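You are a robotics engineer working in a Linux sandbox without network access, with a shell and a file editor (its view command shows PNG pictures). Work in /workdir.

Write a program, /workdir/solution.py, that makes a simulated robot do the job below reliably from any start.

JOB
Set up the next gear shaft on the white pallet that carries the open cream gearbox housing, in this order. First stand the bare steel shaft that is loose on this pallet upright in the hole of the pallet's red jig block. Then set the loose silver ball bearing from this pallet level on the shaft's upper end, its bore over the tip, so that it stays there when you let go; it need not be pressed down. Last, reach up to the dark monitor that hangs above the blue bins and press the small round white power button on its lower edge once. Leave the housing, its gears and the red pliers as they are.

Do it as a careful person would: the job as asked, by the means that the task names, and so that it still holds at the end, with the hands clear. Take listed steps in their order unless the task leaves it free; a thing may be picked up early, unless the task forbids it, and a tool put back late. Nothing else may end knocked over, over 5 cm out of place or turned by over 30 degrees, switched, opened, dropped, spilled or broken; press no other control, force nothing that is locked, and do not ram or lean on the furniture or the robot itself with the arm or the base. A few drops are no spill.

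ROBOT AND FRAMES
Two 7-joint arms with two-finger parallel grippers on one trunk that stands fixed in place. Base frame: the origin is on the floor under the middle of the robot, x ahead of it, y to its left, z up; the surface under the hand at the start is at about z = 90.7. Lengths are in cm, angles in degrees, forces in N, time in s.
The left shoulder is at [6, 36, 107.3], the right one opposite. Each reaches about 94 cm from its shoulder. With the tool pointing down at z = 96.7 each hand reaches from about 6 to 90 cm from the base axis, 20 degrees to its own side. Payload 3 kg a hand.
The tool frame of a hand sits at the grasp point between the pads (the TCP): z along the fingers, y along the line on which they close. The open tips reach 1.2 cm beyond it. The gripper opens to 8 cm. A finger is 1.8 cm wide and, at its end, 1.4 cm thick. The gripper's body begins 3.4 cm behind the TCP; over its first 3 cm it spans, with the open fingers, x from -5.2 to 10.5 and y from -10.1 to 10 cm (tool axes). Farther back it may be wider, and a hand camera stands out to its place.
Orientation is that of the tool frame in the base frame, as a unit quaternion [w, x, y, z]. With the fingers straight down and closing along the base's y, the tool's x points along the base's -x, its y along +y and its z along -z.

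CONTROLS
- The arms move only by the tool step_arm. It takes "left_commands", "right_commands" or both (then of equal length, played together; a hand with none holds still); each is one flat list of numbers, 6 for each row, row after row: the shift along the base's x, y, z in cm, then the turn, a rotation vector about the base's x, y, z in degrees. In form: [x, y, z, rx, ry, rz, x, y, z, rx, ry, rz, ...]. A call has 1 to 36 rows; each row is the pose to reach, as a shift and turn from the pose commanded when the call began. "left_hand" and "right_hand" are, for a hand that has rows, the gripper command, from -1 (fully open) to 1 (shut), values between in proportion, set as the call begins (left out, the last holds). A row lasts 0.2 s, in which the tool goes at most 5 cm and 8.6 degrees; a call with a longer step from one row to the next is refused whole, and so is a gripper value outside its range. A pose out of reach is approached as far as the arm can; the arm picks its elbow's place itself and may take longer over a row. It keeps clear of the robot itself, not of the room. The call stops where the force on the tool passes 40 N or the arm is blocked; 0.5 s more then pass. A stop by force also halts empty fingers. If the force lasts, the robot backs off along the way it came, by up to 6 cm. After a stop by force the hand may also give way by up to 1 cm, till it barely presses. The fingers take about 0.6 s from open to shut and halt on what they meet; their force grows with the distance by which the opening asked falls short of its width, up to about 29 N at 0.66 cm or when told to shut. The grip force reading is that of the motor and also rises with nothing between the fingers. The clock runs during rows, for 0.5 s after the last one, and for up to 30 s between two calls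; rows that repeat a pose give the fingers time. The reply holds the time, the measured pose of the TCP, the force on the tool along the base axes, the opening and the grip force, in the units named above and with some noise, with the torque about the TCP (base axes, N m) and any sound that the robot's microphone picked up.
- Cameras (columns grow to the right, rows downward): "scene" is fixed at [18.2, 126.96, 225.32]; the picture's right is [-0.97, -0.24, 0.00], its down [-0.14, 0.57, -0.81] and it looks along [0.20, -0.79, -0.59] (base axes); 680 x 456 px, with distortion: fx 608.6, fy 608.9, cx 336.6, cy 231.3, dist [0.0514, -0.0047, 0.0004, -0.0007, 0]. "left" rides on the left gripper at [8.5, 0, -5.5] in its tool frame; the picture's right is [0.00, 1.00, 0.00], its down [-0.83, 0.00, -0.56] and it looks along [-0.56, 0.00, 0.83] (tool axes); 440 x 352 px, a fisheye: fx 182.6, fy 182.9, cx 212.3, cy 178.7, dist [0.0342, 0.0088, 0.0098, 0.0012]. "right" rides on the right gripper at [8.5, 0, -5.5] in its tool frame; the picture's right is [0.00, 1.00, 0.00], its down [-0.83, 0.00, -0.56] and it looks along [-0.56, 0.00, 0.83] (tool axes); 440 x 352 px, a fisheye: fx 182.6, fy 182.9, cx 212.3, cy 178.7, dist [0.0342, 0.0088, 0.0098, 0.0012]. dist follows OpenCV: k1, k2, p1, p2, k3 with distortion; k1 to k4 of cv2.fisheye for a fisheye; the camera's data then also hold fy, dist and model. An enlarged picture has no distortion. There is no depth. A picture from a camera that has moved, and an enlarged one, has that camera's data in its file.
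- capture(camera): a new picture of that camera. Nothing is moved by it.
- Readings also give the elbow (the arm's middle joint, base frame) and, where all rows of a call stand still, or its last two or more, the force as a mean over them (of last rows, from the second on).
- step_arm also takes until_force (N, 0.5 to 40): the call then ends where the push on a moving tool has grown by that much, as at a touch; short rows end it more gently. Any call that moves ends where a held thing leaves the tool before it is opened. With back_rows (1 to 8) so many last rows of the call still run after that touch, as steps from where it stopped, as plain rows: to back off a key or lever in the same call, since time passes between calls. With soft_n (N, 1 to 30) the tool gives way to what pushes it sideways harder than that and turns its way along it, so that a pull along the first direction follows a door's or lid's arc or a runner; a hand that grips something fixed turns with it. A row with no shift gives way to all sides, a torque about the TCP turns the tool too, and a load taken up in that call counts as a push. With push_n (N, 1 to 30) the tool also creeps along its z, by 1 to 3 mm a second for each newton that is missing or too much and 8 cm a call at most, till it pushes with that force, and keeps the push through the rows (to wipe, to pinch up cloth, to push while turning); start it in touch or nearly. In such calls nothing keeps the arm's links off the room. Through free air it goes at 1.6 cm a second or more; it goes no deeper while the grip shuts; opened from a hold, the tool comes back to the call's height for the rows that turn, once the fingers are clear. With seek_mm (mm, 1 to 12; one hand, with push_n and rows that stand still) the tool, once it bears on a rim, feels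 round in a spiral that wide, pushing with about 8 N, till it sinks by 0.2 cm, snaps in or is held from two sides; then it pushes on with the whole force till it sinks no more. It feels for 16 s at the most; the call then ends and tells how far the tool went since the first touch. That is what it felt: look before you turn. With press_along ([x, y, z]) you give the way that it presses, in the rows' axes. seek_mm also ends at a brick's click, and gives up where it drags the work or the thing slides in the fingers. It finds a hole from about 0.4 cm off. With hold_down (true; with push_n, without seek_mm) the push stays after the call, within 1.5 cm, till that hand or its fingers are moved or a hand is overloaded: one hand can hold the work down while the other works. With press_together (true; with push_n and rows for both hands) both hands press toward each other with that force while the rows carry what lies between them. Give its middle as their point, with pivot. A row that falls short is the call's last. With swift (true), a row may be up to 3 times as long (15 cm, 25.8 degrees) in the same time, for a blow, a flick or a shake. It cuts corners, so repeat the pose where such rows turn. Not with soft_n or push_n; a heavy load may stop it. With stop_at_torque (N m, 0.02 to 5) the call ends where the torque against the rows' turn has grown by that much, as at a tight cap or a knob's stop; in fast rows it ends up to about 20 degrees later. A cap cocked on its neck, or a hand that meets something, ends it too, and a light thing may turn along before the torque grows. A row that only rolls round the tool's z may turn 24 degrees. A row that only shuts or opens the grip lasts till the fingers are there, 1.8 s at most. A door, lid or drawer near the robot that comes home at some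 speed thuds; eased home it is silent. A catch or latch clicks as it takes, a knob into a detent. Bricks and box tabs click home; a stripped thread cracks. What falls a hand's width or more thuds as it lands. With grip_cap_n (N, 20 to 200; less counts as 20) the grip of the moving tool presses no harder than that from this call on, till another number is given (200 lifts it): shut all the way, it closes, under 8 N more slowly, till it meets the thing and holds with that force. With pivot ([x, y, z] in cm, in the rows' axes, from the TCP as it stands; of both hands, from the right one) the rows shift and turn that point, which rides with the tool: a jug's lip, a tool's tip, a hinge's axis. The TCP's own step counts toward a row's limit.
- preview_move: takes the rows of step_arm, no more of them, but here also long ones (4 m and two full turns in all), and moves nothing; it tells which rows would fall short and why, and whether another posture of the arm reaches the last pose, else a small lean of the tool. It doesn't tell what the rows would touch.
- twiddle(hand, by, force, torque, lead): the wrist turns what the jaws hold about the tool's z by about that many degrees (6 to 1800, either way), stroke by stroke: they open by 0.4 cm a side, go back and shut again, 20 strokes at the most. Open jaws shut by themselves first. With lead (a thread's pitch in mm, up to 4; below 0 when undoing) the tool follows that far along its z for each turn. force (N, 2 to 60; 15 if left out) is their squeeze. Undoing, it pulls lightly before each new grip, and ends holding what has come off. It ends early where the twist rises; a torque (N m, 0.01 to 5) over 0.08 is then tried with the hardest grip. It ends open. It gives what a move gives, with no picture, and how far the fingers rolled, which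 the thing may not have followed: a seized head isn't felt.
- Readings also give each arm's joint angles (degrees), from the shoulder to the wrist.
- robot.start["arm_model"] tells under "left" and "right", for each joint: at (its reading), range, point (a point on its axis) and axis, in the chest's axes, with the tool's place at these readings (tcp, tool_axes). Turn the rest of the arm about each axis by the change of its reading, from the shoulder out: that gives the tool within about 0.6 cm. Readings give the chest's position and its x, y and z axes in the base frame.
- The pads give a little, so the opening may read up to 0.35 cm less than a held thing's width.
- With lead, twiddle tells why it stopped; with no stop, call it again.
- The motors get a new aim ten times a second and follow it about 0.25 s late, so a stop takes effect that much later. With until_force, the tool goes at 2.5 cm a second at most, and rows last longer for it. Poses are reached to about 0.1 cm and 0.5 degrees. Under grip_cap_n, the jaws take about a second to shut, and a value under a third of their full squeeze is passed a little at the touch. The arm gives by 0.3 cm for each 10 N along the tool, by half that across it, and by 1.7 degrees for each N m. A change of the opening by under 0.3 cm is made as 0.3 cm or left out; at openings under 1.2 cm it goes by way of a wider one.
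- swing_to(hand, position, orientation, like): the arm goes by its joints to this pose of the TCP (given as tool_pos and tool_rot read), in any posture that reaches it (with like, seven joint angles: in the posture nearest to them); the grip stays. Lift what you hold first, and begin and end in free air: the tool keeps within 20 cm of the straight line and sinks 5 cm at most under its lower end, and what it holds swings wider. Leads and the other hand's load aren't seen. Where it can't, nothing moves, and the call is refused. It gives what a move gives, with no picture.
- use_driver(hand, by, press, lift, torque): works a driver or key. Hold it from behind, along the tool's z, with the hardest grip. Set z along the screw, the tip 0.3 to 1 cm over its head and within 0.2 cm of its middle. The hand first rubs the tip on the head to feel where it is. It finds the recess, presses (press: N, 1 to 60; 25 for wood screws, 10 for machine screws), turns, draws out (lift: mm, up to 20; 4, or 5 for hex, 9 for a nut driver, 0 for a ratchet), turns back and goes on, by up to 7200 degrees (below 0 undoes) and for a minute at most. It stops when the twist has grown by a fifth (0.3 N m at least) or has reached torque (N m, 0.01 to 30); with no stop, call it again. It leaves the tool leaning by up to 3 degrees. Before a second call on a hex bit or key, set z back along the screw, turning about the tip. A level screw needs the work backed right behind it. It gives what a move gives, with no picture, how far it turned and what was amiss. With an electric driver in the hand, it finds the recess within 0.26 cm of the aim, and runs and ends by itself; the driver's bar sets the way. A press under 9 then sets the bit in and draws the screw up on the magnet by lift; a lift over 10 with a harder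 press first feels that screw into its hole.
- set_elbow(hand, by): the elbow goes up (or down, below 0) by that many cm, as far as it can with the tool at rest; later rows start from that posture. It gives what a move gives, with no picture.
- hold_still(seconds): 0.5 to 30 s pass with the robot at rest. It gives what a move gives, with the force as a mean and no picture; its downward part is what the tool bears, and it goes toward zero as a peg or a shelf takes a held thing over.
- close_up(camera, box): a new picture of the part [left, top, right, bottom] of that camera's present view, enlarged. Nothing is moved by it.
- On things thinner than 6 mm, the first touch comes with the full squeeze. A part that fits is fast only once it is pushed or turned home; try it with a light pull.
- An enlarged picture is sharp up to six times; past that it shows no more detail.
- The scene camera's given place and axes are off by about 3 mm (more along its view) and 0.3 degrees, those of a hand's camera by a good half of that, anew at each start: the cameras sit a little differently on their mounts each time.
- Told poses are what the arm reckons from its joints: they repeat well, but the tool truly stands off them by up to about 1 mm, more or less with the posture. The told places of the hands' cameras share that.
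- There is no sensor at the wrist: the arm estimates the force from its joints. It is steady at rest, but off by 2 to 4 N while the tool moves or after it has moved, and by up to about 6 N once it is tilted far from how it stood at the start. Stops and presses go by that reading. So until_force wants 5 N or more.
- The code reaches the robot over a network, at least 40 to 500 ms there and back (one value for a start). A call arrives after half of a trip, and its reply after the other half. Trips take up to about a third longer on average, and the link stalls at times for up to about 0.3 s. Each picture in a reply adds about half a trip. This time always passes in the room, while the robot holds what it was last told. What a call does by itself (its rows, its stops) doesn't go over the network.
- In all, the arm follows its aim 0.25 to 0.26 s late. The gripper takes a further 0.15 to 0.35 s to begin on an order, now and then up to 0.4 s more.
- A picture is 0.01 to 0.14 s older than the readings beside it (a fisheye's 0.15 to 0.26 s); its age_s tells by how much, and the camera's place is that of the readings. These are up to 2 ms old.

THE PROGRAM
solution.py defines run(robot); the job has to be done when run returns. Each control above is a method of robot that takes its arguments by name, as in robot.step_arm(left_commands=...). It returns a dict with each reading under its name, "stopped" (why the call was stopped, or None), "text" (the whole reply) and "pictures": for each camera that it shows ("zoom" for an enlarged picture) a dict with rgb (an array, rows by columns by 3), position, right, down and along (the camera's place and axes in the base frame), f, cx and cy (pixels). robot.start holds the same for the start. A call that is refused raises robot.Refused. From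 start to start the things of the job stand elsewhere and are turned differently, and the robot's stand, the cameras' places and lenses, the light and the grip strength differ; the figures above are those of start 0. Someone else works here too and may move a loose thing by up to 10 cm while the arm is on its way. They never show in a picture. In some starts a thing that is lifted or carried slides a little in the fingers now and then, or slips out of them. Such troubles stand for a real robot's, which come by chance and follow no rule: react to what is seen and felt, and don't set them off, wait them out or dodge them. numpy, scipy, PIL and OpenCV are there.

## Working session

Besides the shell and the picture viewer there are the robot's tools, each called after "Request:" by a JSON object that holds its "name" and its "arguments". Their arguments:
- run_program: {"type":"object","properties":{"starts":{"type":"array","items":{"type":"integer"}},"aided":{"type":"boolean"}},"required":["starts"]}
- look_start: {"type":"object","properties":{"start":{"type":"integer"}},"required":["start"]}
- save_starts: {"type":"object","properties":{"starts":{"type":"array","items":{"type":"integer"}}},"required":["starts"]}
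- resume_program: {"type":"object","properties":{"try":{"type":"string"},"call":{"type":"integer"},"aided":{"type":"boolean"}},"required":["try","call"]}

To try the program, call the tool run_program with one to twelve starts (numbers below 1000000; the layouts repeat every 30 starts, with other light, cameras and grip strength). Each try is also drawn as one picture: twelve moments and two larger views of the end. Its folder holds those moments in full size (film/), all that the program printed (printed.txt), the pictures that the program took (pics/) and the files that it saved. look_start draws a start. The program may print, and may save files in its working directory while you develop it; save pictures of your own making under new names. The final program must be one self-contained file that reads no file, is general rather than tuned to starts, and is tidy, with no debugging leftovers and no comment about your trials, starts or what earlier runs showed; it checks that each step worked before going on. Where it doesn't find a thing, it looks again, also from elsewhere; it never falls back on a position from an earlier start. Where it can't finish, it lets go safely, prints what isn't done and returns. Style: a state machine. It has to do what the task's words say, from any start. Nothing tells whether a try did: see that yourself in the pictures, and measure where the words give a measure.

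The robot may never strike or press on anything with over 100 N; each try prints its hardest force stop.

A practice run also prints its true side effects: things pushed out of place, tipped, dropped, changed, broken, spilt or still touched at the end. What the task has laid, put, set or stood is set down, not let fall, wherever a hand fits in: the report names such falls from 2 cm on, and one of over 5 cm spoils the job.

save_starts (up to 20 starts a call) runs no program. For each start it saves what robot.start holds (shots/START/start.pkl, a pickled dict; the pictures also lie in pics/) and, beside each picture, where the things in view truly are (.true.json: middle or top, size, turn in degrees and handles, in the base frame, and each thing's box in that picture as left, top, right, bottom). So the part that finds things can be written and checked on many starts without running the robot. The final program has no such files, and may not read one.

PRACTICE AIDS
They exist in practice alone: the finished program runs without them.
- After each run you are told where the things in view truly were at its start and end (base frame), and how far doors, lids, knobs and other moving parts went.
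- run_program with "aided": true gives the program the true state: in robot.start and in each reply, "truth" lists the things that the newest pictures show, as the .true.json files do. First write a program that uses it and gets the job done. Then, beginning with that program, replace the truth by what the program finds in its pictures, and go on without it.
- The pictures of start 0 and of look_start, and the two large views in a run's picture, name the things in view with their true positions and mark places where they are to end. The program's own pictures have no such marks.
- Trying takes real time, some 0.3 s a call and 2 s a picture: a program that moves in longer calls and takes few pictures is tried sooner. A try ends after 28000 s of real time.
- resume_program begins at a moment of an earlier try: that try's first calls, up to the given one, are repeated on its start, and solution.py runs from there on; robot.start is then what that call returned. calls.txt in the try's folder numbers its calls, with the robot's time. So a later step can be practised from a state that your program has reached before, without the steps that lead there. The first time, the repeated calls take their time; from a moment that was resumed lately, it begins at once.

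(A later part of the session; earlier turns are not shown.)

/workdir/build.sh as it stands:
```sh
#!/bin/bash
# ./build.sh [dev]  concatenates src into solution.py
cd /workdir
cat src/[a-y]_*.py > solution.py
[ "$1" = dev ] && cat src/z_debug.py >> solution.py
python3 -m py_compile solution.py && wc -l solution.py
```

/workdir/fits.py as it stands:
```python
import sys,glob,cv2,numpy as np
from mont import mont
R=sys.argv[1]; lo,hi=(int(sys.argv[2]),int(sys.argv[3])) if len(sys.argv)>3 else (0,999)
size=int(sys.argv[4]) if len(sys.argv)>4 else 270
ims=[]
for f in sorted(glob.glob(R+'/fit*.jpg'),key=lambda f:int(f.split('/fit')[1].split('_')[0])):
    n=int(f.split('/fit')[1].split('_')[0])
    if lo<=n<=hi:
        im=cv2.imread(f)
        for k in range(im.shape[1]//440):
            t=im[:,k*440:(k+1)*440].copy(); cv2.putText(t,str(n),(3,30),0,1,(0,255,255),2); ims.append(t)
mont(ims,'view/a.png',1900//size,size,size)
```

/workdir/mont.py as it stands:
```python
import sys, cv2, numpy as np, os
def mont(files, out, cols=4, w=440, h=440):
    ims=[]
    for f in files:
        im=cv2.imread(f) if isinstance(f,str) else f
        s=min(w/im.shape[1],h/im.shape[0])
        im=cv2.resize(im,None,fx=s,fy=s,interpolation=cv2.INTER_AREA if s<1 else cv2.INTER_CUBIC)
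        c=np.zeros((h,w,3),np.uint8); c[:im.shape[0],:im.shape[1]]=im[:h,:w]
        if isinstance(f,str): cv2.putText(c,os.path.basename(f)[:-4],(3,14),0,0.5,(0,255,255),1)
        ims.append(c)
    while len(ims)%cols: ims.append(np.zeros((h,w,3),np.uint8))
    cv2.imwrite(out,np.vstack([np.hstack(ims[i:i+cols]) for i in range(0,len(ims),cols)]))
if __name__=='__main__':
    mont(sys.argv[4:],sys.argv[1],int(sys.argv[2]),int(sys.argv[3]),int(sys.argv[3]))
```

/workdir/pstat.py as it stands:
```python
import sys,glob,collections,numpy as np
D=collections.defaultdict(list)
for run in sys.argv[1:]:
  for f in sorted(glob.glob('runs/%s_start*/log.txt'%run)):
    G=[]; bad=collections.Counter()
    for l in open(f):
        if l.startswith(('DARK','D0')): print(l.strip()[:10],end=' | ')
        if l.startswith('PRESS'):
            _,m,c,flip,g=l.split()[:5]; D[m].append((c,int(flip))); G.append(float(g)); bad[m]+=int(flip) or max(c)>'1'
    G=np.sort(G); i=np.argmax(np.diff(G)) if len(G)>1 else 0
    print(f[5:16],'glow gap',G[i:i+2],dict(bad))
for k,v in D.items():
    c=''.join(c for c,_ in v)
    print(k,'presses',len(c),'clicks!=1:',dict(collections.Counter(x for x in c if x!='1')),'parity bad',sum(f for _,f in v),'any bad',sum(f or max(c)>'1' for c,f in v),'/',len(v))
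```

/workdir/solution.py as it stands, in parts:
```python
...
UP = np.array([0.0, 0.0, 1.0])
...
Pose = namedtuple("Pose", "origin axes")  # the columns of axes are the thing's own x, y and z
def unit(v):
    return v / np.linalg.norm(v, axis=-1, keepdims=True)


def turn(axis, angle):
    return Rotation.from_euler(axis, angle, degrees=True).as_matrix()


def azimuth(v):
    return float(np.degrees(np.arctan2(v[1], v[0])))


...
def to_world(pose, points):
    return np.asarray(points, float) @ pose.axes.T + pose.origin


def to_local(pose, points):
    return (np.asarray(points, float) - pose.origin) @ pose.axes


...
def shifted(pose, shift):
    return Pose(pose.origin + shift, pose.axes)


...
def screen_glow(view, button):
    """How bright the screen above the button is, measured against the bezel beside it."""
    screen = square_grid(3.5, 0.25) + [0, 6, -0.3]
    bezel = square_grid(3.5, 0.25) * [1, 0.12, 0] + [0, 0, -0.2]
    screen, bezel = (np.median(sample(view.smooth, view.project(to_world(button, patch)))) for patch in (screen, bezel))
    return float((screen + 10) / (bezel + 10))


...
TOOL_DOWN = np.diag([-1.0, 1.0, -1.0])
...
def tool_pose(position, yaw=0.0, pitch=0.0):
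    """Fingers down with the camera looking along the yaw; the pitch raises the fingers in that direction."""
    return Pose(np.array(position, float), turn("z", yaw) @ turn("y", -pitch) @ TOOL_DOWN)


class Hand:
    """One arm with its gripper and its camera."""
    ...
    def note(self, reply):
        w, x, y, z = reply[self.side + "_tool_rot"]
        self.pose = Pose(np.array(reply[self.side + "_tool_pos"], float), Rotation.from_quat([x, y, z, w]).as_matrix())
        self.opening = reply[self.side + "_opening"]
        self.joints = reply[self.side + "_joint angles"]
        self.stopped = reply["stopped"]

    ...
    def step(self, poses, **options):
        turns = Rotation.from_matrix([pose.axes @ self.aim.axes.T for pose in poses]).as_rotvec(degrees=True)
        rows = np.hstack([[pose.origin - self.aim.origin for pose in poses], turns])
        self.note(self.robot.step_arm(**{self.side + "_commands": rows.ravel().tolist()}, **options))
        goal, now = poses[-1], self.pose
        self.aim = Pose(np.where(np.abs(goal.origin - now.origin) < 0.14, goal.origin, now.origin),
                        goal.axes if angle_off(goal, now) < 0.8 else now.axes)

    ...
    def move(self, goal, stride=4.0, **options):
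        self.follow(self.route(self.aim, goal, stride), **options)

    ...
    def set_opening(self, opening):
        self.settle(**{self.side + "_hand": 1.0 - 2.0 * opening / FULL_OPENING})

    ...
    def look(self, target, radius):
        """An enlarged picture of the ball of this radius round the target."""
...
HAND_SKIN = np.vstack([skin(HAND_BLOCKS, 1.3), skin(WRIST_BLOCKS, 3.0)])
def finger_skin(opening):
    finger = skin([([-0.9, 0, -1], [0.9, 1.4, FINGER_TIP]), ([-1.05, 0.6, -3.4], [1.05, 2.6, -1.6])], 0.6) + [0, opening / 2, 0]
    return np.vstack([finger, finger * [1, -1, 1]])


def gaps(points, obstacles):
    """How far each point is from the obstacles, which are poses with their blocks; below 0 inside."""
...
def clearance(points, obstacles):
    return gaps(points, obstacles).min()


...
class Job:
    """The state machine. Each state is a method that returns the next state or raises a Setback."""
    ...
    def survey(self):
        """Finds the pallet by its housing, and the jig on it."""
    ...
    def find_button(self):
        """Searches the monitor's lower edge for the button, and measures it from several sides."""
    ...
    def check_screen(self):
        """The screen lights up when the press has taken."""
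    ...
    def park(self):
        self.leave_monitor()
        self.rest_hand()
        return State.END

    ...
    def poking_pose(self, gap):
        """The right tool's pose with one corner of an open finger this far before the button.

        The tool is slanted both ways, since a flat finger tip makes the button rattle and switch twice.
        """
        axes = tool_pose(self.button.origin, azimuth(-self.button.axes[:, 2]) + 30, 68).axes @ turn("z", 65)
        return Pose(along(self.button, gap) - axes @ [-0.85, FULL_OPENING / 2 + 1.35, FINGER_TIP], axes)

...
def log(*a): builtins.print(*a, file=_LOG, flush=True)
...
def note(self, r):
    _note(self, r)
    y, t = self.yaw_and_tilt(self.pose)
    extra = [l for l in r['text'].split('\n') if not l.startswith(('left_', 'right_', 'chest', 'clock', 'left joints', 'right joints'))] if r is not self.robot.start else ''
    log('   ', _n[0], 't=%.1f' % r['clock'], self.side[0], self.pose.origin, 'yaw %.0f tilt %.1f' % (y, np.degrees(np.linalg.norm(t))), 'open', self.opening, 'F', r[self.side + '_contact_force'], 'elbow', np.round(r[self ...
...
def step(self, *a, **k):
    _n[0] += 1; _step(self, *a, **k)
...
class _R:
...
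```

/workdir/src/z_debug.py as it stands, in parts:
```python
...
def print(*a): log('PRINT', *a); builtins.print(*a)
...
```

View /workdir/view/a.png

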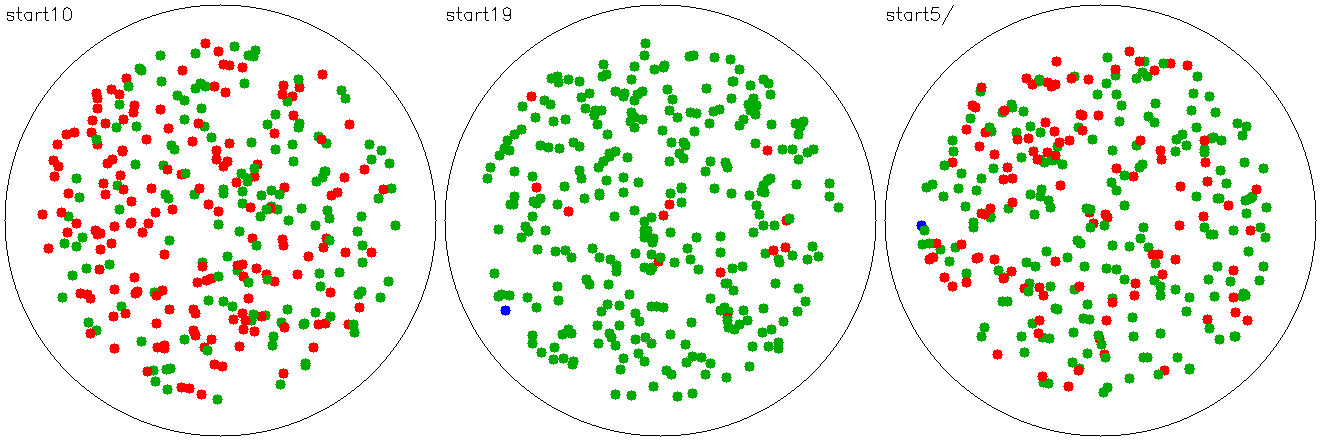

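```bash
cd /workdir && cat > press_var.py <<'E'

_note2=Hand.note
def _n2(self,r):
    _note2(self,r); self.clicks=0 if r is self.robot.start else sum(l.count('click') for l in r['text'].split('\n') if l.startswith('heard')); self.said=r.get('text','')
Hand.note=_n2
def run(robot):
    global DRAW
    import re
    DRAW=False
    job=Job(_R(robot)); job.survey(); job.steps_done=2; job.find_button(); hand=job.hand
    o=job.button.origin; true=np.array([71.8+5*round((o[0]-71.8)/5),2.3+5*round((o[1]-2.3)/5),146.58])
    log('BUTTON',o-true,job.button.axes,hand.side); job.button=b0=Pose(true,job.button.axes)
    rng=np.random.default_rng(int(o[0]*10000))
    job.check_screen()
    for name,c in CONDS.items():
        c=dict(dict(ori=(30,68,65),opening=8.0,force=7.0,elbow=0,speed=0.35,back=(0.6,2.1),swift=False),**c); yaw,pitch,roll=c['ori']
        axes=tool_pose(b0.origin,azimuth(-b0.axes[:,2])+yaw,pitch).axes@turn('z',roll)
        def P(gap,off=(0,0,0)): return Pose(to_world(b0,np.add(off,[0,0,gap]))-axes@[-0.85,c['opening']/2+1.35,1.2],axes)
        try:
            hand.move(P(10)); hand.set_opening(c['opening'])
            if c['elbow']: hand.note(robot.set_elbow(hand='right',by=c['elbow']))
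            hand.move(P(2.5),1.5); clicks=[]; rows=[]
            for k in range(N):
                off=np.array([*rng.normal(0,0.07,2),rng.uniform(-.17,.17)])
                hand.step([P(0.6,off)]*3); gaps=np.arange(0.6,-1.2,-c['speed'])
                hand.step([P(g,off) for g in [*gaps,*(gaps[-1]+np.array(c['back'])+0.8)]],until_force=c['force'],back_rows=len(c['back']))
                clicks.append(hand.clicks); rows.append(int((re.findall(r'touch in row (\d+)',hand.said) or ['0'])[0]))
            log('VAR',name,''.join(map(str,clicks)),sum(x>1 for x in clicks),'row %.1f'%np.mean(rows),np.round(hand.joints).astype(int))
            hand.move(P(10))
            if c['elbow']: hand.note(robot.set_elbow(hand='right',by=-c['elbow']))
        except (Setback,robot.Refused) as e:
            log('VAR',name,'failed',e); hand.move(P(10))
    job.park()
E
./build.sh dev && cat press_var.py >> solution.py && cat >> solution.py <<'E'
N=24
CONDS=dict(base={},shut=dict(opening=0.0),half=dict(opening=4.0),f5=dict(force=5.0),f14=dict(force=14.0),oriC=dict(ori=(22,60,55)),oriD=dict(ori=(16,66,27)),oriF=dict(ori=(40,75,80)),
  elb4=dict(elbow=-4),elb10=dict(elbow=-10),base2={})
E
```

```text
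1277 solution.py
```

Request:
{"name": "run_program", "arguments": {"starts": [10,5]}}

```text
start 10: the program ran to its end; ended at 1260 s after 606 calls; force stops 0; side effects: none; picture: runs/029_start10/film.png
truly, at the start (base frame, cm): steel shaft middle [45.1, -15.4, 97.4], turned 119.0 degrees; near jig's hole top [56.7, -16.4, 92.8], turned -2.0 degrees; ball bearing middle [56.1, 4.6, 92.7], turned 121.0 degrees; mouth of the shaft's upper journal top [45.1, -15.4, 101.9], turned 119.0 degrees; monitor power button middle [72.0, -7.7, 146.6], slid to -0.0 (shut 0.0, open 0.2); oil bottle middle [78.2, -32.2, 126.3], turned -180.0 degrees; nut middle [84.7, -25.0, 124.7], turned 165.0 degrees; nut middle [84.8, -22.5, 124.7], turned 142.0 degrees; nut middle [84.8, -20.3, 124.7], turned 119.0 degrees; circlip middle [87.9, -44.2, 124.4], turned 170.0 degrees; nut middle [87.2, -25.1, 124.7], turned 73.0 degrees; nut middle [84.5, -18.2, 124.7], turned 96.0 degrees; nut middle [87.0, -22.7, 124.7], turned 50.0 degrees; circlip middle [87.8, -48.2, 124.4], turned 100.0 degrees; parts bin middle [86.9, -21.5, 129.4], turned 180.0 degrees; nut middle [87.1, -20.3, 124.7], turned 27.0 degrees
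truly, at the end (base frame, cm): steel shaft middle [45.1, -15.4, 97.4], turned 119.0 degrees; near jig's hole top [56.7, -16.4, 92.8], turned -2.0 degrees; ball bearing middle [56.1, 4.6, 92.7], turned 121.0 degrees; mouth of the shaft's upper journal top [45.1, -15.4, 101.9], turned 119.0 degrees; monitor power button middle [72.0, -7.7, 146.6], slid to -0.0 (shut 0.0, open 0.2); thumb screw middle [56.5, 54.3, 100.8], turned 180.0 degrees; input shaft middle [34.9, -14.3, 99.8], turned to -0.0 degrees (shut 0.0, open 360.0); small gear assembly middle [34.5, -14.3, 99.8], turned -180.0 degrees; gearbox cover middle [56.5, 64.1, 102.9], turned 180.0 degrees; oil bottle middle [78.2, -32.2, 126.3], turned -180.0 degrees; oil bottle cap middle [78.2, -32.2, 130.2], turned -180.0 degrees; track roller middle [58.6, -39.6, 88.0], turned to 0.0 degrees (shut 0.0, open 360.0); track roller middle [58.6, -35.1, 88.0], turned to 0.0 degrees (shut 0.0, open 360.0); track roller middle [58.6, -44.2, 88.0], turned to 0.0 degrees (shut 0.0, open 360.0); finished output shaft middle [56.4, 65.5, 99.8], turned to 0.0 degrees (shut 0.0, open 360.0); cross screwdriver middle [67.0, 38.0, 93.5], turned -172.0 degrees
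truly, parts that move: monitor power button slides from 0 (shut) to 2 (open) mm: -0 at the start, -0 to 1.5 on the way, -0 at the end; input shaft turns from 0 (shut) to 360 (open) degrees: -0 at the start, -0 to -0 on the way, -0 at the end; track roller turns from 0 (shut) to 360 (open) degrees: 0 at the start, 0 to 0 on the way, 0 at the end; track roller turns from 0 (shut) to 360 (open) degrees: 0 at the start, 0 to 0 on the way, 0 at the end; track roller turns from 0 (shut) to 360 (open) degrees: 0 at the start, 0 to 0 on the way, 0 at the end; track roller turns from 0 (shut) to 360 (open) degrees: 0 at the start, 0 to 0 on the way, 0 at the end; press ram slides from 0 (shut) to 61 (open) mm: -0 at the start, -0 to -0 on the way, -0 at the end; track roller turns from 0 (shut) to 360 (open) degrees: 0 at the start, 0 to 0 on the way, 0 at the end

start 5: the program ran to its end; ended at 1292 s after 606 calls; force stops 0; side effects: none; picture: runs/029_start5/film.png
truly, at the start (base frame, cm): steel shaft middle [57.6, -10.7, 97.4], turned -18.0 degrees; near jig's hole top [64.7, 1.7, 92.8], turned 1.0 degrees; ball bearing middle [64.0, 14.4, 92.7], turned 177.0 degrees; mouth of the shaft's upper journal top [57.6, -10.7, 101.9], turned -18.0 degrees; oil bottle middle [88.2, -27.2, 126.3], turned -180.0 degrees; thumb screw middle [66.5, 59.3, 100.8], turned 180.0 degrees; 4 mm hex driver bit middle [89.4, 19.7, 108.2], turned -180.0 degrees; input shaft middle [44.9, -9.3, 99.8], turned to -0.0 degrees (shut 0.0, open 360.0); small gear assembly middle [44.5, -9.3, 99.8], turned -180.0 degrees; 5 mm hex driver bit middle [89.4, 18.1, 108.2], turned -180.0 degrees; parts bin middle [99.4, -41.0, 129.4], turned -180.0 degrees; cross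 screwdriver middle [77.0, 43.0, 93.5], turned -172.0 degrees; track roller middle [68.6, -34.6, 88.0], turned to 0.0 degrees (shut 0.0, open 360.0); track roller middle [68.6, -39.2, 88.0], turned to 0.0 degrees (shut 0.0, open 360.0); track roller middle [68.6, -30.1, 88.0], turned to 0.0 degrees (shut 0.0, open 360.0); gearbox cover middle [66.5, 69.1, 102.9], turned 180.0 degrees
truly, at the end (base frame, cm): steel shaft middle [57.6, -10.7, 97.4], turned -18.0 degrees; near jig's hole top [64.7, 1.7, 92.8], turned 1.0 degrees; ball bearing middle [64.0, 14.4, 92.7], turned 177.0 degrees; mouth of the shaft's upper journal top [57.6, -10.7, 101.9], turned -18.0 degrees; monitor power button middle [82.0, -2.7, 146.6], slid to -0.0 (shut 0.0, open 0.2); track roller middle [36.0, -39.2, 88.0], turned to 0.0 degrees (shut 0.0, open 360.0); track roller middle [36.0, -34.6, 88.0], turned to 0.0 degrees (shut 0.0, open 360.0); track roller middle [36.0, -43.7, 88.0], turned to 0.0 degrees (shut 0.0, open 360.0); track roller middle [36.0, -30.1, 88.0], turned to 0.0 degrees (shut 0.0, open 360.0); track roller middle [36.0, -48.3, 88.0], turned to 0.0 degrees (shut 0.0, open 360.0); small gear assembly middle [44.5, -9.3, 99.8], turned -180.0 degrees; input shaft middle [44.9, -9.3, 99.8], turned to -0.0 degrees (shut 0.0, open 360.0); track roller middle [36.0, -25.5, 88.0], turned to 0.0 degrees (shut 0.0, open 360.0); thumb screw middle [66.5, 59.3, 100.8], turned 180.0 degrees; track roller middle [36.0, 24.5, 88.0], turned to 0.0 degrees (shut 0.0, open 360.0); track roller middle [36.0, -52.8, 88.0], turned to 0.0 degrees (shut 0.0, open 360.0)
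truly, parts that move: input shaft turns from 0 (shut) to 360 (open) degrees: -0 at the start, -0 to -0 on the way, -0 at the end; track roller turns from 0 (shut) to 360 (open) degrees: 0 at the start, 0 to 0 on the way, 0 at the end; track roller turns from 0 (shut) to 360 (open) degrees: 0 at the start, 0 to 0 on the way, 0 at the end; track roller turns from 0 (shut) to 360 (open) degrees: 0 at the start, 0 to 0 on the way, 0 at the end; track roller turns from 0 (shut) to 360 (open) degrees: 0 at the start, 0 to 0 on the way, 0 at the end; track roller turns from 0 (shut) to 360 (open) degrees: 0 at the start, 0 to 0 on the way, 0 at the end; track roller turns from 0 (shut) to 360 (open) degrees: 0 at the start, 0 to 0 on the way, 0 at the end; track roller turns from 0 (shut) to 360 (open) degrees: 0 at the start, 0 to 0 on the way, 0 at the end
```

```bash
cd /workdir; grep "^VAR" runs/029_*/log.txt | cut -c10-
```

```text
start10/log.txt:VAR base 121212123121122211212221 13 row 5.2 [-33 -11  52 106   0  13  74]
start10/log.txt:VAR shut 114111324313233322343342 18 row 5.3 [-45  -8  66  97  -5  19  79]
start10/log.txt:VAR half 244444444143224144424142 21 row 5.2 [-44 -12  64 102   4  16  72]
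start10/log.txt:VAR f5 021112111111112113213221 8 row 5.4 [-39 -14  58 106   8  13  68]
start10/log.txt:VAR f14 224311431312143222244321 18 row 5.7 [-40 -13  58 106   9  13  68]
start10/log.txt:VAR oriC 122121213232322443432223 20 row 5.3 [-43 -15  60 100  -2  28  72]
start10/log.txt:VAR oriD 132232344423343233232333 23 row 5.1 [-44 -15  60 100 -15  25  58]
start10/log.txt:VAR oriF 312311211212121211221222 13 row 5.4 [ -7  -6  33 108  24   2  59]
start10/log.txt:VAR elb4 112111111111111111211122 4 row 5.2 [-52 -20  69 105  29  15  54]
start10/log.txt:VAR elb10 111111111111111111112111 1 row 5.2 [-62 -31  72 102  53  22  40]
start10/log.txt:VAR base2 111111111111111111111111 0 row 5.3 [ -1  -7  22 105 -18  14  87]
start5/log.txt:VAR base 112112211222111112111211 8 row 5.2 [-103  -32  108   76   42   25   52]
start5/log.txt:VAR shut 111111111113111321122121 6 row 5.3 [-109  -41  102   62   52   36   54]
start5/log.txt:VAR half 121111111111111111112322 5 row 5.2 [-104  -41   99   69   56   33   50]
start5/log.txt:VAR f5 211111111111112111111111 2 row 5.1 [-100  -39   98   75   57   30   46]
start5/log.txt:VAR f14 212222122333221213221122 18 row 5.9 [-100  -40   98   74   58   30   46]
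start5/log.txt:VAR oriC 221321232112122222123123 17 row 5.2 [-102  -42   94   68   46   44   52]
start5/log.txt:VAR oriD 211242122111122112111122 11 row 5.2 [-103  -42   95   69   38   36   32]
start5/log.txt:VAR oriF 112111111111111121111111 2 row 5.1 [-102  -37  104   75   78   25   37]
start5/log.txt:VAR elb4 111221211112121212111112 8 row 5.0 [-100  -46   91   73   68   35   43]
start5/log.txt:VAR elb10 121212121211211132211121 10 row 5.0 [-100  -50   86   73   74   38   42]
start5/log.txt:VAR base2 111111221111111111111111 2 row 5.1 [-103  -32  109   76   42   25   52]
```

```bash
cd /workdir; python3 - <<'E'
import glob,re,numpy as np
for f in sorted(glob.glob('runs/028_start*/log.txt')):
    R=[];prev=None
    for l in open(f):
        m=re.search(r't=([\d.]+).*q \[(.*?)\]',l)
        if m:
            if 'touch in row' in l: R.append([float(m.group(1))-prev,l.count('click'),int(re.search(r'touch in row (\d+)',l).group(1))]+[float(x) for x in m.group(2).split()])
            prev=float(m.group(1))
    R=np.array(R); print(f)
    for i in range(0,300,50): print('  ',(R[i:i+50,1]>1).mean(),R[i:i+50,3:].mean(0).round(0))
    for row in (4,5,6):
      for c in (1,2,3):
        s=(R[:,1]==c)&(R[:,2]==row)
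        if s.sum()>3: print('   row',row,'clicks',c,'n',s.sum(),'dur',np.percentile(R[s,0],[10,50,90]).round(2))
E
```

```text
runs/028_start10/log.txt
   0.4 [-32. -11.  51. 106.  -0.  13.  74.]
   0.6 [-39. -12.  58. 105.   6.  13.  70.]
   0.58 [-40. -13.  59. 105.   8.  14.  69.]
   0.54 [-40. -13.  59. 105.   9.  13.  68.]
   0.58 [-40. -13.  59. 105.   8.  14.  68.]
   0.44 [-40. -13.  59. 105.   8.  14.  68.]
   row 5 clicks 1 n 111 dur [2.6 2.7 2.8]
   row 5 clicks 2 n 96 dur [2.6 2.7 2.9]
   row 5 clicks 3 n 37 dur [2.6 2.7 2.8]
   row 6 clicks 1 n 31 dur [2.7 2.7 2.8]
   row 6 clicks 2 n 16 dur [2.7 2.7 2.7]
   row 6 clicks 3 n 4 dur [2.7  2.7  2.77]
runs/028_start19/log.txt
   0.06 [ -2.   3.  23.  95. -18.  15.  83.]
   0.06 [ 10.   3.  11.  95. -16.  15.  81.]
   0.0 [ 18.   2.   4.  95. -16.  15.  82.]
   0.06 [ 22.   3.  -0.  95. -15.  15.  81.]
   0.04 [ 24.   2.  -3.  95. -15.  15.  81.]
   0.02 [ 26.   3.  -4.  95. -14.  15.  81.]
   row 5 clicks 1 n 198 dur [2.4 2.5 2.6]
   row 5 clicks 2 n 8 dur [2.47 2.5  2.63]
   row 6 clicks 1 n 89 dur [2.4 2.5 2.6]
   row 6 clicks 2 n 4 dur [2.5  2.5  2.57]
runs/028_start5/log.txt
   0.18 [-105.  -32.  110.   75.   42.   26.   51.]
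   0.28 [-102.  -38.  100.   74.   56.   30.   46.]
   0.52 [-101.  -40.   99.   73.   59.   31.   45.]
   0.36 [-101.  -40.   98.   73.   59.   31.   44.]
   0.4 [-101.  -40.   98.   74.   60.   31.   44.]
   0.3 [-101.  -40.   98.   74.   59.   31.   44.]
   row 5 clicks 1 n 163 dur [2.7 2.8 2.9]
   row 5 clicks 2 n 65 dur [2.7  2.8  2.96]
   row 5 clicks 3 n 17 dur [2.66 2.9  2.9 ]
   row 6 clicks 1 n 32 dur [2.7 2.8 2.9]
   row 6 clicks 2 n 19 dur [2.7 2.8 2.8]
```

```bash
cd /workdir && cat > press_tail.py <<'E'

_note2=Hand.note
def _n2(self,r):
    _note2(self,r); self.clicks=0 if r is self.robot.start else sum(l.count('click') for l in r['text'].split('\n') if l.startswith('heard'))
Hand.note=_n2
def run(robot):
    global DRAW
    DRAW=False
    job=Job(_R(robot)); job.survey(); job.steps_done=2; job.find_button(); hand=job.hand
    o=job.button.origin; true=np.array([71.8+5*round((o[0]-71.8)/5),2.3+5*round((o[1]-2.3)/5),146.58])
    log('BUTTON',o-true); job.button=b0=Pose(true,job.button.axes)
    job.check_screen(); log('DARK',job.dark_glow); rng=np.random.default_rng(int(o[0]*10000))
    def P(gap,off=(0,0,0)): return shifted(job.poking_pose(gap),b0.axes@np.array(off,float))
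    hand.move(P(8)); hand.move(P(2.5),1.5)
    def glow():
        hand.step([P(5)]*3); g=screen_glow(hand.look(to_world(b0,[0,5,0]),9),b0); hand.step([P(1.5)]*2); return g
    state=False
    for rep in range(REPS):
        for m,c in VARIANTS.items():
            c=dict(dict(force=None,speed=0.1,depth=0.9,back=(1.5,3.0)),**c); clicks=[]
            for k in range(4):
                off=rng.normal(0,0.07,3)*[1,1,0.5]
                hand.step([P(0.5,off)]*3); extra=hand.clicks
                gaps=np.arange(-c['depth'],0.51,c['speed'])[::-1]; rows=[P(g,off) for g in [*gaps,*(np.array(c['back'])-c['depth'])]]
                if c['force']: hand.step(rows,until_force=c['force'],back_rows=len(c['back']))
                else: hand.step(rows)
                clicks.append(hand.clicks+extra)
            g=glow(); new=g>1.1
            log('PRESS',m,''.join(map(str,clicks)),int((new!=state)!=bool(sum(c>0 for c in clicks)%2)),'%.2f'%g); state=new
    hand.move(P(8))
    job.park()
E
./build.sh dev && cat press_tail.py >> solution.py && cat >> solution.py <<'E'
REPS=14
VARIANTS=dict(uf5=dict(force=5.0),pos35=dict(depth=0.35,back=(2,4)),pos60=dict(depth=0.6,back=(2,4)),pos60s20=dict(depth=0.6,speed=0.2,back=(2,4)),uf7fast=dict(force=7.0,back=(4.0,)))
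E
```

```text
1277 solution.py
```

Request:
{"name": "run_program", "arguments": {"starts": [10,5,22]}}

```text
start 10: the program ran to its end; ended at 1591 s after 803 calls; force stops 0; side effects: none; picture: runs/030_start10/film.png
truly, at the start (base frame, cm): steel shaft middle [45.1, -15.4, 97.4], turned 119.0 degrees; near jig's hole top [56.7, -16.4, 92.8], turned -2.0 degrees; ball bearing middle [56.1, 4.6, 92.7], turned 121.0 degrees; mouth of the shaft's upper journal top [45.1, -15.4, 101.9], turned 119.0 degrees; monitor power button middle [72.0, -7.7, 146.6], slid to -0.0 (shut 0.0, open 0.2); oil bottle middle [78.2, -32.2, 126.3], turned -180.0 degrees; nut middle [84.7, -25.0, 124.7], turned 165.0 degrees; nut middle [84.8, -22.5, 124.7], turned 142.0 degrees; nut middle [84.8, -20.3, 124.7], turned 119.0 degrees; circlip middle [87.9, -44.2, 124.4], turned 170.0 degrees; nut middle [87.2, -25.1, 124.7], turned 73.0 degrees; nut middle [84.5, -18.2, 124.7], turned 96.0 degrees; nut middle [87.0, -22.7, 124.7], turned 50.0 degrees; circlip middle [87.8, -48.2, 124.4], turned 100.0 degrees; parts bin middle [86.9, -21.5, 129.4], turned 180.0 degrees; nut middle [87.1, -20.3, 124.7], turned 27.0 degrees
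truly, at the end (base frame, cm): steel shaft middle [45.1, -15.4, 97.4], turned 119.0 degrees; near jig's hole top [56.7, -16.4, 92.8], turned -2.0 degrees; ball bearing middle [56.1, 4.6, 92.7], turned 121.0 degrees; mouth of the shaft's upper journal top [45.1, -15.4, 101.9], turned 119.0 degrees; monitor power button middle [72.0, -7.7, 146.6], slid to -0.0 (shut 0.0, open 0.2); thumb screw middle [56.5, 54.3, 100.8], turned 180.0 degrees; input shaft middle [34.9, -14.3, 99.8], turned to -0.0 degrees (shut 0.0, open 360.0); small gear assembly middle [34.5, -14.3, 99.8], turned -180.0 degrees; gearbox cover middle [56.5, 64.1, 102.9], turned 180.0 degrees; oil bottle middle [78.2, -32.2, 126.3], turned -180.0 degrees; oil bottle cap middle [78.2, -32.2, 130.2], turned -180.0 degrees; track roller middle [58.6, -39.6, 88.0], turned to 0.0 degrees (shut 0.0, open 360.0); track roller middle [58.6, -35.1, 88.0], turned to 0.0 degrees (shut 0.0, open 360.0); track roller middle [58.6, -44.2, 88.0], turned to 0.0 degrees (shut 0.0, open 360.0); finished output shaft middle [56.4, 65.5, 99.8], turned to 0.0 degrees (shut 0.0, open 360.0); cross screwdriver middle [67.0, 38.0, 93.5], turned -172.0 degrees
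truly, parts that move: monitor power button slides from 0 (shut) to 2 (open) mm: -0 at the start, -0 to -0 on the way, -0 at the end; input shaft turns from 0 (shut) to 360 (open) degrees: -0 at the start, -0 to -0 on the way, -0 at the end; track roller turns from 0 (shut) to 360 (open) degrees: 0 at the start, 0 to 0 on the way, 0 at the end; track roller turns from 0 (shut) to 360 (open) degrees: 0 at the start, 0 to 0 on the way, 0 at the end; track roller turns from 0 (shut) to 360 (open) degrees: 0 at the start, 0 to 0 on the way, 0 at the end; track roller turns from 0 (shut) to 360 (open) degrees: 0 at the start, 0 to 0 on the way, 0 at the end; press ram slides from 0 (shut) to 61 (open) mm: -0 at the start, -0 to -0 on the way, -0 at the end; track roller turns from 0 (shut) to 360 (open) degrees: 0 at the start, 0 to 0 on the way, 0 at the end

start 5: the program ran to its end; ended at 1640 s after 803 calls; force stops 0; side effects: none; picture: runs/030_start5/film.png
truly, at the start (base frame, cm): steel shaft middle [57.6, -10.7, 97.4], turned -18.0 degrees; near jig's hole top [64.7, 1.7, 92.8], turned 1.0 degrees; ball bearing middle [64.0, 14.4, 92.7], turned 177.0 degrees; mouth of the shaft's upper journal top [57.6, -10.7, 101.9], turned -18.0 degrees; oil bottle middle [88.2, -27.2, 126.3], turned -180.0 degrees; thumb screw middle [66.5, 59.3, 100.8], turned 180.0 degrees; 4 mm hex driver bit middle [89.4, 19.7, 108.2], turned -180.0 degrees; input shaft middle [44.9, -9.3, 99.8], turned to -0.0 degrees (shut 0.0, open 360.0); small gear assembly middle [44.5, -9.3, 99.8], turned -180.0 degrees; 5 mm hex driver bit middle [89.4, 18.1, 108.2], turned -180.0 degrees; parts bin middle [99.4, -41.0, 129.4], turned -180.0 degrees; cross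 screwdriver middle [77.0, 43.0, 93.5], turned -172.0 degrees; track roller middle [68.6, -34.6, 88.0], turned to 0.0 degrees (shut 0.0, open 360.0); track roller middle [68.6, -39.2, 88.0], turned to 0.0 degrees (shut 0.0, open 360.0); track roller middle [68.6, -30.1, 88.0], turned to 0.0 degrees (shut 0.0, open 360.0); gearbox cover middle [66.5, 69.1, 102.9], turned 180.0 degrees
truly, at the end (base frame, cm): steel shaft middle [57.6, -10.7, 97.4], turned -18.0 degrees; near jig's hole top [64.7, 1.7, 92.8], turned 1.0 degrees; ball bearing middle [64.0, 14.4, 92.7], turned 177.0 degrees; mouth of the shaft's upper journal top [57.6, -10.7, 101.9], turned -18.0 degrees; monitor power button middle [82.0, -2.7, 146.6], slid to -0.0 (shut 0.0, open 0.2); track roller middle [36.0, -39.2, 88.0], turned to 0.0 degrees (shut 0.0, open 360.0); track roller middle [36.0, -34.6, 88.0], turned to 0.0 degrees (shut 0.0, open 360.0); track roller middle [36.0, -43.7, 88.0], turned to 0.0 degrees (shut 0.0, open 360.0); track roller middle [36.0, -30.1, 88.0], turned to 0.0 degrees (shut 0.0, open 360.0); track roller middle [36.0, -48.3, 88.0], turned to 0.0 degrees (shut 0.0, open 360.0); small gear assembly middle [44.5, -9.3, 99.8], turned -180.0 degrees; input shaft middle [44.9, -9.3, 99.8], turned to -0.0 degrees (shut 0.0, open 360.0); track roller middle [36.0, -25.5, 88.0], turned to 0.0 degrees (shut 0.0, open 360.0); thumb screw middle [66.5, 59.3, 100.8], turned 180.0 degrees; track roller middle [36.0, 24.5, 88.0], turned to 0.0 degrees (shut 0.0, open 360.0); track roller middle [36.0, -52.8, 88.0], turned to 0.0 degrees (shut 0.0, open 360.0)
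truly, parts that move: input shaft turns from 0 (shut) to 360 (open) degrees: -0 at the start, -0 to -0 on the way, -0 at the end; track roller turns from 0 (shut) to 360 (open) degrees: 0 at the start, 0 to 0 on the way, 0 at the end; track roller turns from 0 (shut) to 360 (open) degrees: 0 at the start, 0 to 0 on the way, 0 at the end; track roller turns from 0 (shut) to 360 (open) degrees: 0 at the start, 0 to 0 on the way, 0 at the end; track roller turns from 0 (shut) to 360 (open) degrees: 0 at the start, 0 to 0 on the way, 0 at the end; track roller turns from 0 (shut) to 360 (open) degrees: 0 at the start, 0 to 0 on the way, 0 at the end; track roller turns from 0 (shut) to 360 (open) degrees: 0 at the start, 0 to 0 on the way, 0 at the end; track roller turns from 0 (shut) to 360 (open) degrees: 0 at the start, 0 to 0 on the way, 0 at the end

start 22: the program ran to its end; ended at 1481 s after 803 calls; force stops 0; side effects: none; picture: runs/030_start22/film.png
truly, at the start (base frame, cm): steel shaft middle [53.1, -11.3, 97.4], turned -140.0 degrees; near jig's hole top [58.8, 0.9, 92.8], turned 3.0 degrees; ball bearing middle [57.7, 14.0, 92.7], turned -69.0 degrees; mouth of the shaft's upper journal top [53.1, -11.3, 101.9], turned -140.0 degrees; oil bottle cap middle [83.2, -22.2, 130.2], turned -180.0 degrees; oil bottle middle [83.2, -22.2, 126.3], turned -180.0 degrees; 5 mm hex driver bit middle [84.4, 23.1, 108.2], turned -180.0 degrees; parts bin middle [94.4, -36.0, 129.4], turned -180.0 degrees; thumb screw middle [61.5, 64.3, 100.8], turned 180.0 degrees; cross screwdriver middle [72.0, 48.0, 93.5], turned -172.0 degrees; parts bin middle [91.9, -11.5, 129.4], turned 180.0 degrees; track roller middle [63.6, -34.2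, 88.0], turned to 0.0 degrees (shut 0.0, open 360.0); track roller middle [63.6, -38.7, 88.0], turned to 0.0 degrees (shut 0.0, open 360.0); track roller middle [63.6, -29.6, 88.0], turned to 0.0 degrees (shut 0.0, open 360.0); track roller middle [63.6, 29.5, 88.0], turned to 0.0 degrees (shut 0.0, open 360.0); track roller middle [63.6, -43.3, 88.0], turned to 0.0 degrees (shut 0.0, open 360.0)
truly, at the end (base frame, cm): steel shaft middle [53.1, -11.3, 97.4], turned -140.0 degrees; near jig's hole top [58.8, 0.9, 92.8], turned 3.0 degrees; ball bearing middle [57.7, 14.0, 92.7], turned -69.0 degrees; mouth of the shaft's upper journal top [53.1, -11.3, 101.9], turned -140.0 degrees; monitor power button middle [77.0, 2.3, 146.6], slid to -0.0 (shut 0.0, open 0.2); gearbox cover middle [41.4, -66.8, 102.9], turned -180.0 degrees; track roller middle [31.0, -38.7, 88.0], turned to 0.0 degrees (shut 0.0, open 360.0); pliers handle middle [46.9, 17.0, 92.6], turned to 30.0 degrees (shut 0.0, open 38.0); track roller middle [31.0, -34.2, 88.0], turned to 0.0 degrees (shut 0.0, open 360.0); track roller middle [31.0, -43.3, 88.0], turned to 0.0 degrees (shut 0.0, open 360.0); track roller middle [31.0, -29.6, 88.0], turned to 0.0 degrees (shut 0.0, open 360.0); track roller middle [31.0, 29.5, 88.0], turned to 0.0 degrees (shut 0.0, open 360.0); track roller middle [31.0, -47.8, 88.0], turned to 0.0 degrees (shut 0.0, open 360.0); thumb screw middle [61.5, 64.3, 100.8], turned 180.0 degrees; circlip pliers middle [45.7, 12.8, 92.6], turned -34.0 degrees; track roller middle [31.0, -25.1, 88.0], turned to 0.0 degrees (shut 0.0, open 360.0)
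truly, parts that move: track roller turns from 0 (shut) to 360 (open) degrees: 0 at the start, 0 to 0 on the way, 0 at the end; track roller turns from 0 (shut) to 360 (open) degrees: 0 at the start, 0 to 0 on the way, 0 at the end; track roller turns from 0 (shut) to 360 (open) degrees: 0 at the start, 0 to 0 on the way, 0 at the end; track roller turns from 0 (shut) to 360 (open) degrees: 0 at the start, 0 to 0 on the way, 0 at the end; track roller turns from 0 (shut) to 360 (open) degrees: 0 at the start, 0 to 0 on the way, 0 at the end; track roller turns from 0 (shut) to 360 (open) degrees: 0 at the start, 0 to 0 on the way, 0 at the end; track roller turns from 0 (shut) to 360 (open) degrees: 0 at the start, 0 to 0 on the way, 0 at the end; track roller turns from 0 (shut) to 360 (open) degrees: 0 at the start, 0 to 0 on the way, 0 at the end
```

```bash
cd /workdir; python3 pstat.py 030
```

```text
DARK 0.341 | 030_start10 glow gap [0.82 1.34] {'uf5': 6, 'pos35': 6, 'pos60': 4, 'pos60s20': 6, 'uf7fast': 4}
DARK 0.339 | 030_start22 glow gap [0.73 1.38] {'uf5': 1, 'pos35': 0, 'pos60': 5, 'pos60s20': 4, 'uf7fast': 2}
DARK 0.340 | 030_start5/ glow gap [0.67 1.56] {'uf5': 5, 'pos35': 6, 'pos60': 3, 'pos60s20': 2, 'uf7fast': 5}
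uf5 presses 168 clicks!=1: {'2': 5, '0': 2} parity bad 9 any bad 12 / 42
pos35 presses 168 clicks!=1: {'2': 3} parity bad 10 any bad 12 / 42
pos60 presses 168 clicks!=1: {'2': 5} parity bad 9 any bad 12 / 42
pos60s20 presses 168 clicks!=1: {'2': 6} parity bad 12 any bad 12 / 42
uf7fast presses 168 clicks!=1: {'2': 9} parity bad 7 any bad 11 / 42
```

```bash
cd /workdir; python3 fits.py runs/025_start65 45 48 400; grep -n "def button_edges" -A14 src/b_models.py
```

```text
107:def button_edges(eye):
108-    """The power button on the monitor's lower bezel; its origin is the middle of its face, and its z points out."""
109-    return np.vstack([BUTTON_RIM, BEZEL_LINES])
110-
111-
```

View /workdir/view/a.png

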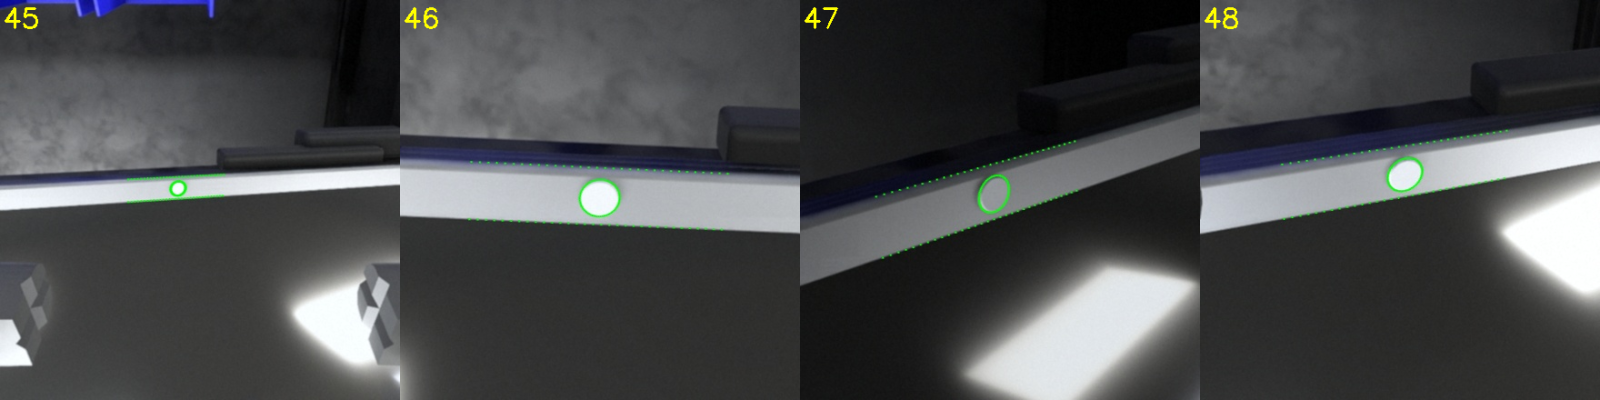

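```bash
cd /workdir && ./build.sh >/dev/null && cat > orisearch.py <<'E'
from solution import *
n=unit(np.array([-0.966,0.21,-0.15])); x=unit(np.cross(UP,n)); x=-x if x[1]>0 else x; y=np.cross(n,x); print(x,y,n)
b=Pose(np.array([81.8,2.3,146.58]),np.c_[x,y,n])
MON=[([-30,-1.1,-5],[30,35,-0.2])]
sh=np.array([6,-36,107.3])
def stretch(p):
    x,y,z=to_local(p,sh); return np.hypot(np.hypot(x,y)-8.8,z+21)
for ori in [(30,68,65),(22,60,55),(40,75,80)]:
    ax=tool_pose(b.origin,azimuth(-n)+ori[0],ori[1]).axes@turn('z',ori[2]); print(ori,(ax.T@-n).round(2),stretch(Pose(b.origin-ax@[-.85,5.35,1.2],ax)))
F=finger_skin(8.0); R=[]
for yaw in range(-30,61,10):
 for pitch in range(50,101,10):
  for roll in range(-130,131,10):
    ax=tool_pose(b.origin,azimuth(-n)+yaw,pitch).axes@turn('z',roll); a=ax.T@-n
    if abs(a[1])<.2 or abs(a[0])<.25 or a[2]<.3: continue
    s=-np.sign(a[1]); c=np.array([.85*np.sign(a[0]),4*s,1.2]); p=Pose(b.origin-ax@c,ax)
    cl=clearance(to_world(p,np.vstack([F[F[:,1]*s<0],HAND_SKIN])),[(b,MON)])
    if cl>1.0 and stretch(p)<70: R.append((min(abs(a)),yaw,pitch,roll,s,a.round(2),round(cl,1),round(stretch(p),1)))
for r in sorted(R,key=lambda r:-r[0])[:30]: print(r[1:])
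E
python3 orisearch.py
```

```text
[-0.21242964 -0.97717636  0.        ] [-0.14659434  0.03186833  0.98868322] [-0.96611787  0.21002562 -0.1500183 ]
(30, 68, 65) [-0.64  0.21  0.74] 68.4652422627813
(22, 60, 55) [-0.64  0.27  0.72] 70.50091879387158
(40, 75, 80) [-0.69  0.23  0.69] 67.50001316539286
(30, 90, 30, np.float64(1.0), array([-0.38, -0.35,  0.86]), np.float64(1.2), np.float64(68.2))
(30, 100, 50, np.float64(1.0), array([-0.38, -0.32,  0.87]), np.float64(1.9), np.float64(68.8))
(30, 100, 40, np.float64(1.0), array([-0.32, -0.38,  0.87]), np.float64(1.3), np.float64(68.8))
(40, 100, 60, np.float64(1.0), array([-0.56, -0.3 ,  0.77]), np.float64(1.1), np.float64(69.2))
(30, 90, 40, np.float64(1.0), array([-0.43, -0.28,  0.86]), np.float64(1.3), np.float64(68.1))
(20, 90, 20, np.float64(1.0), array([-0.26, -0.27,  0.93]), np.float64(1.6), np.float64(68.1))
(30, 100, 60, np.float64(1.0), array([-0.43, -0.25,  0.87]), np.float64(2.3), np.float64(68.8))
(20, 100, -130, np.float64(-1.0), array([0.25, 0.23, 0.94]), np.float64(1.9), np.float64(68.2))
(20, 100, 50, np.float64(1.0), array([-0.25, -0.23,  0.94]), np.float64(3.2), np.float64(68.2))
(20, 90, 30, np.float64(1.0), array([-0.3 , -0.22,  0.93]), np.float64(2.7), np.float64(68.0))
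(20, 80, 20, np.float64(1.0), array([-0.41, -0.21,  0.89]), np.float64(1.2), np.float64(68.8))
(30, 90, 50, np.float64(1.0), array([-0.48, -0.2 ,  0.86]), np.float64(1.7), np.float64(68.0))
(40, 100, 70, np.float64(1.0), array([-0.6 , -0.2 ,  0.77]), np.float64(1.4), np.float64(69.2))
```

```bash
cd /workdir && python3 - <<'E'
s=open('press_tail.py').read()
a=s.index("    def P(gap")
s=s[:a]+'''    state=False
    for m,c in VARIANTS.items():
        c=dict(dict(force=7.0,speed=0.1,depth=0.9,back=(1.5,3.0),opening=8.0),**c); yaw,pitch,roll=c['ori']
        axes=tool_pose(b0.origin,azimuth(-b0.axes[:,2])+yaw,pitch).axes@turn('z',roll)
        def P(gap,off=(0,0,0)): return Pose(to_world(b0,np.add(off,[0,0,gap]))-axes@c['corner'],axes)
        def glow():
            hand.step([P(5)]*3); g=screen_glow(hand.look(to_world(b0,[0,5,0]),9),b0); hand.step([P(1.5)]*2); return g
        try:
            hand.move(P(10)); hand.set_opening(c['opening']); hand.move(P(2.5),1.5); log('FIRST',m,state,glow(),np.round(hand.joints))
            for rep in range(REPS):
                clicks=[]
                for k in range(4):
                    off=rng.normal(0,0.07,3)*[1,1,0.5]
                    hand.step([P(0.5,off)]*3); extra=hand.clicks
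                    gaps=np.arange(-c['depth'],0.51,c['speed'])[::-1]; rows=[P(g,off) for g in [*gaps,*(np.array(c['back'])-c['depth'])]]
                    hand.step(rows,until_force=c['force'],back_rows=len(c['back']))
                    clicks.append(hand.clicks+extra)
                g=glow(); new=g>1.1
                log('PRESS',m,''.join(map(str,clicks)),int((new!=state)!=bool(sum(c>0 for c in clicks)%2)),'%.2f'%g); state=new
        except Setback as e: log('FAILED',m,e)
        hand.move(P(10))
    job.park()
'''
open('press_tail.py','w').write(s)
E
./build.sh dev && cat press_tail.py >> solution.py && cat >> solution.py <<'E'
REPS=16
VARIANTS=dict(in1=dict(ori=(30,90,35),corner=(-.85,4.0,1.2)),in2=dict(ori=(30,100,50),corner=(-.85,4.0,1.2)),outY=dict(ori=(15,62,72),corner=(-.85,5.35,1.2)),
 outNear=dict(ori=(12,84,65),corner=(-.85,5.35,1.2)))
E
python3 - <<'E'
import sys; sys.path.insert(0,'/workdir')
import numpy as np
exec(open('/workdir/src/a_head.py').read()); TOOL_DOWN=np.diag([-1.,1,-1]); n=unit(np.array([-0.966,0.21,-0.15]))
for o in [(15,62,72),(12,84,65)]: print(((turn('z',azimuth(-n)+o[0])@turn('y',-o[1])@TOOL_DOWN@turn('z',o[2])).T@-n).round(2))
E
```

```text
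1277 solution.py
[-0.42  0.47  0.77]
[-0.29  0.14  0.95]
```

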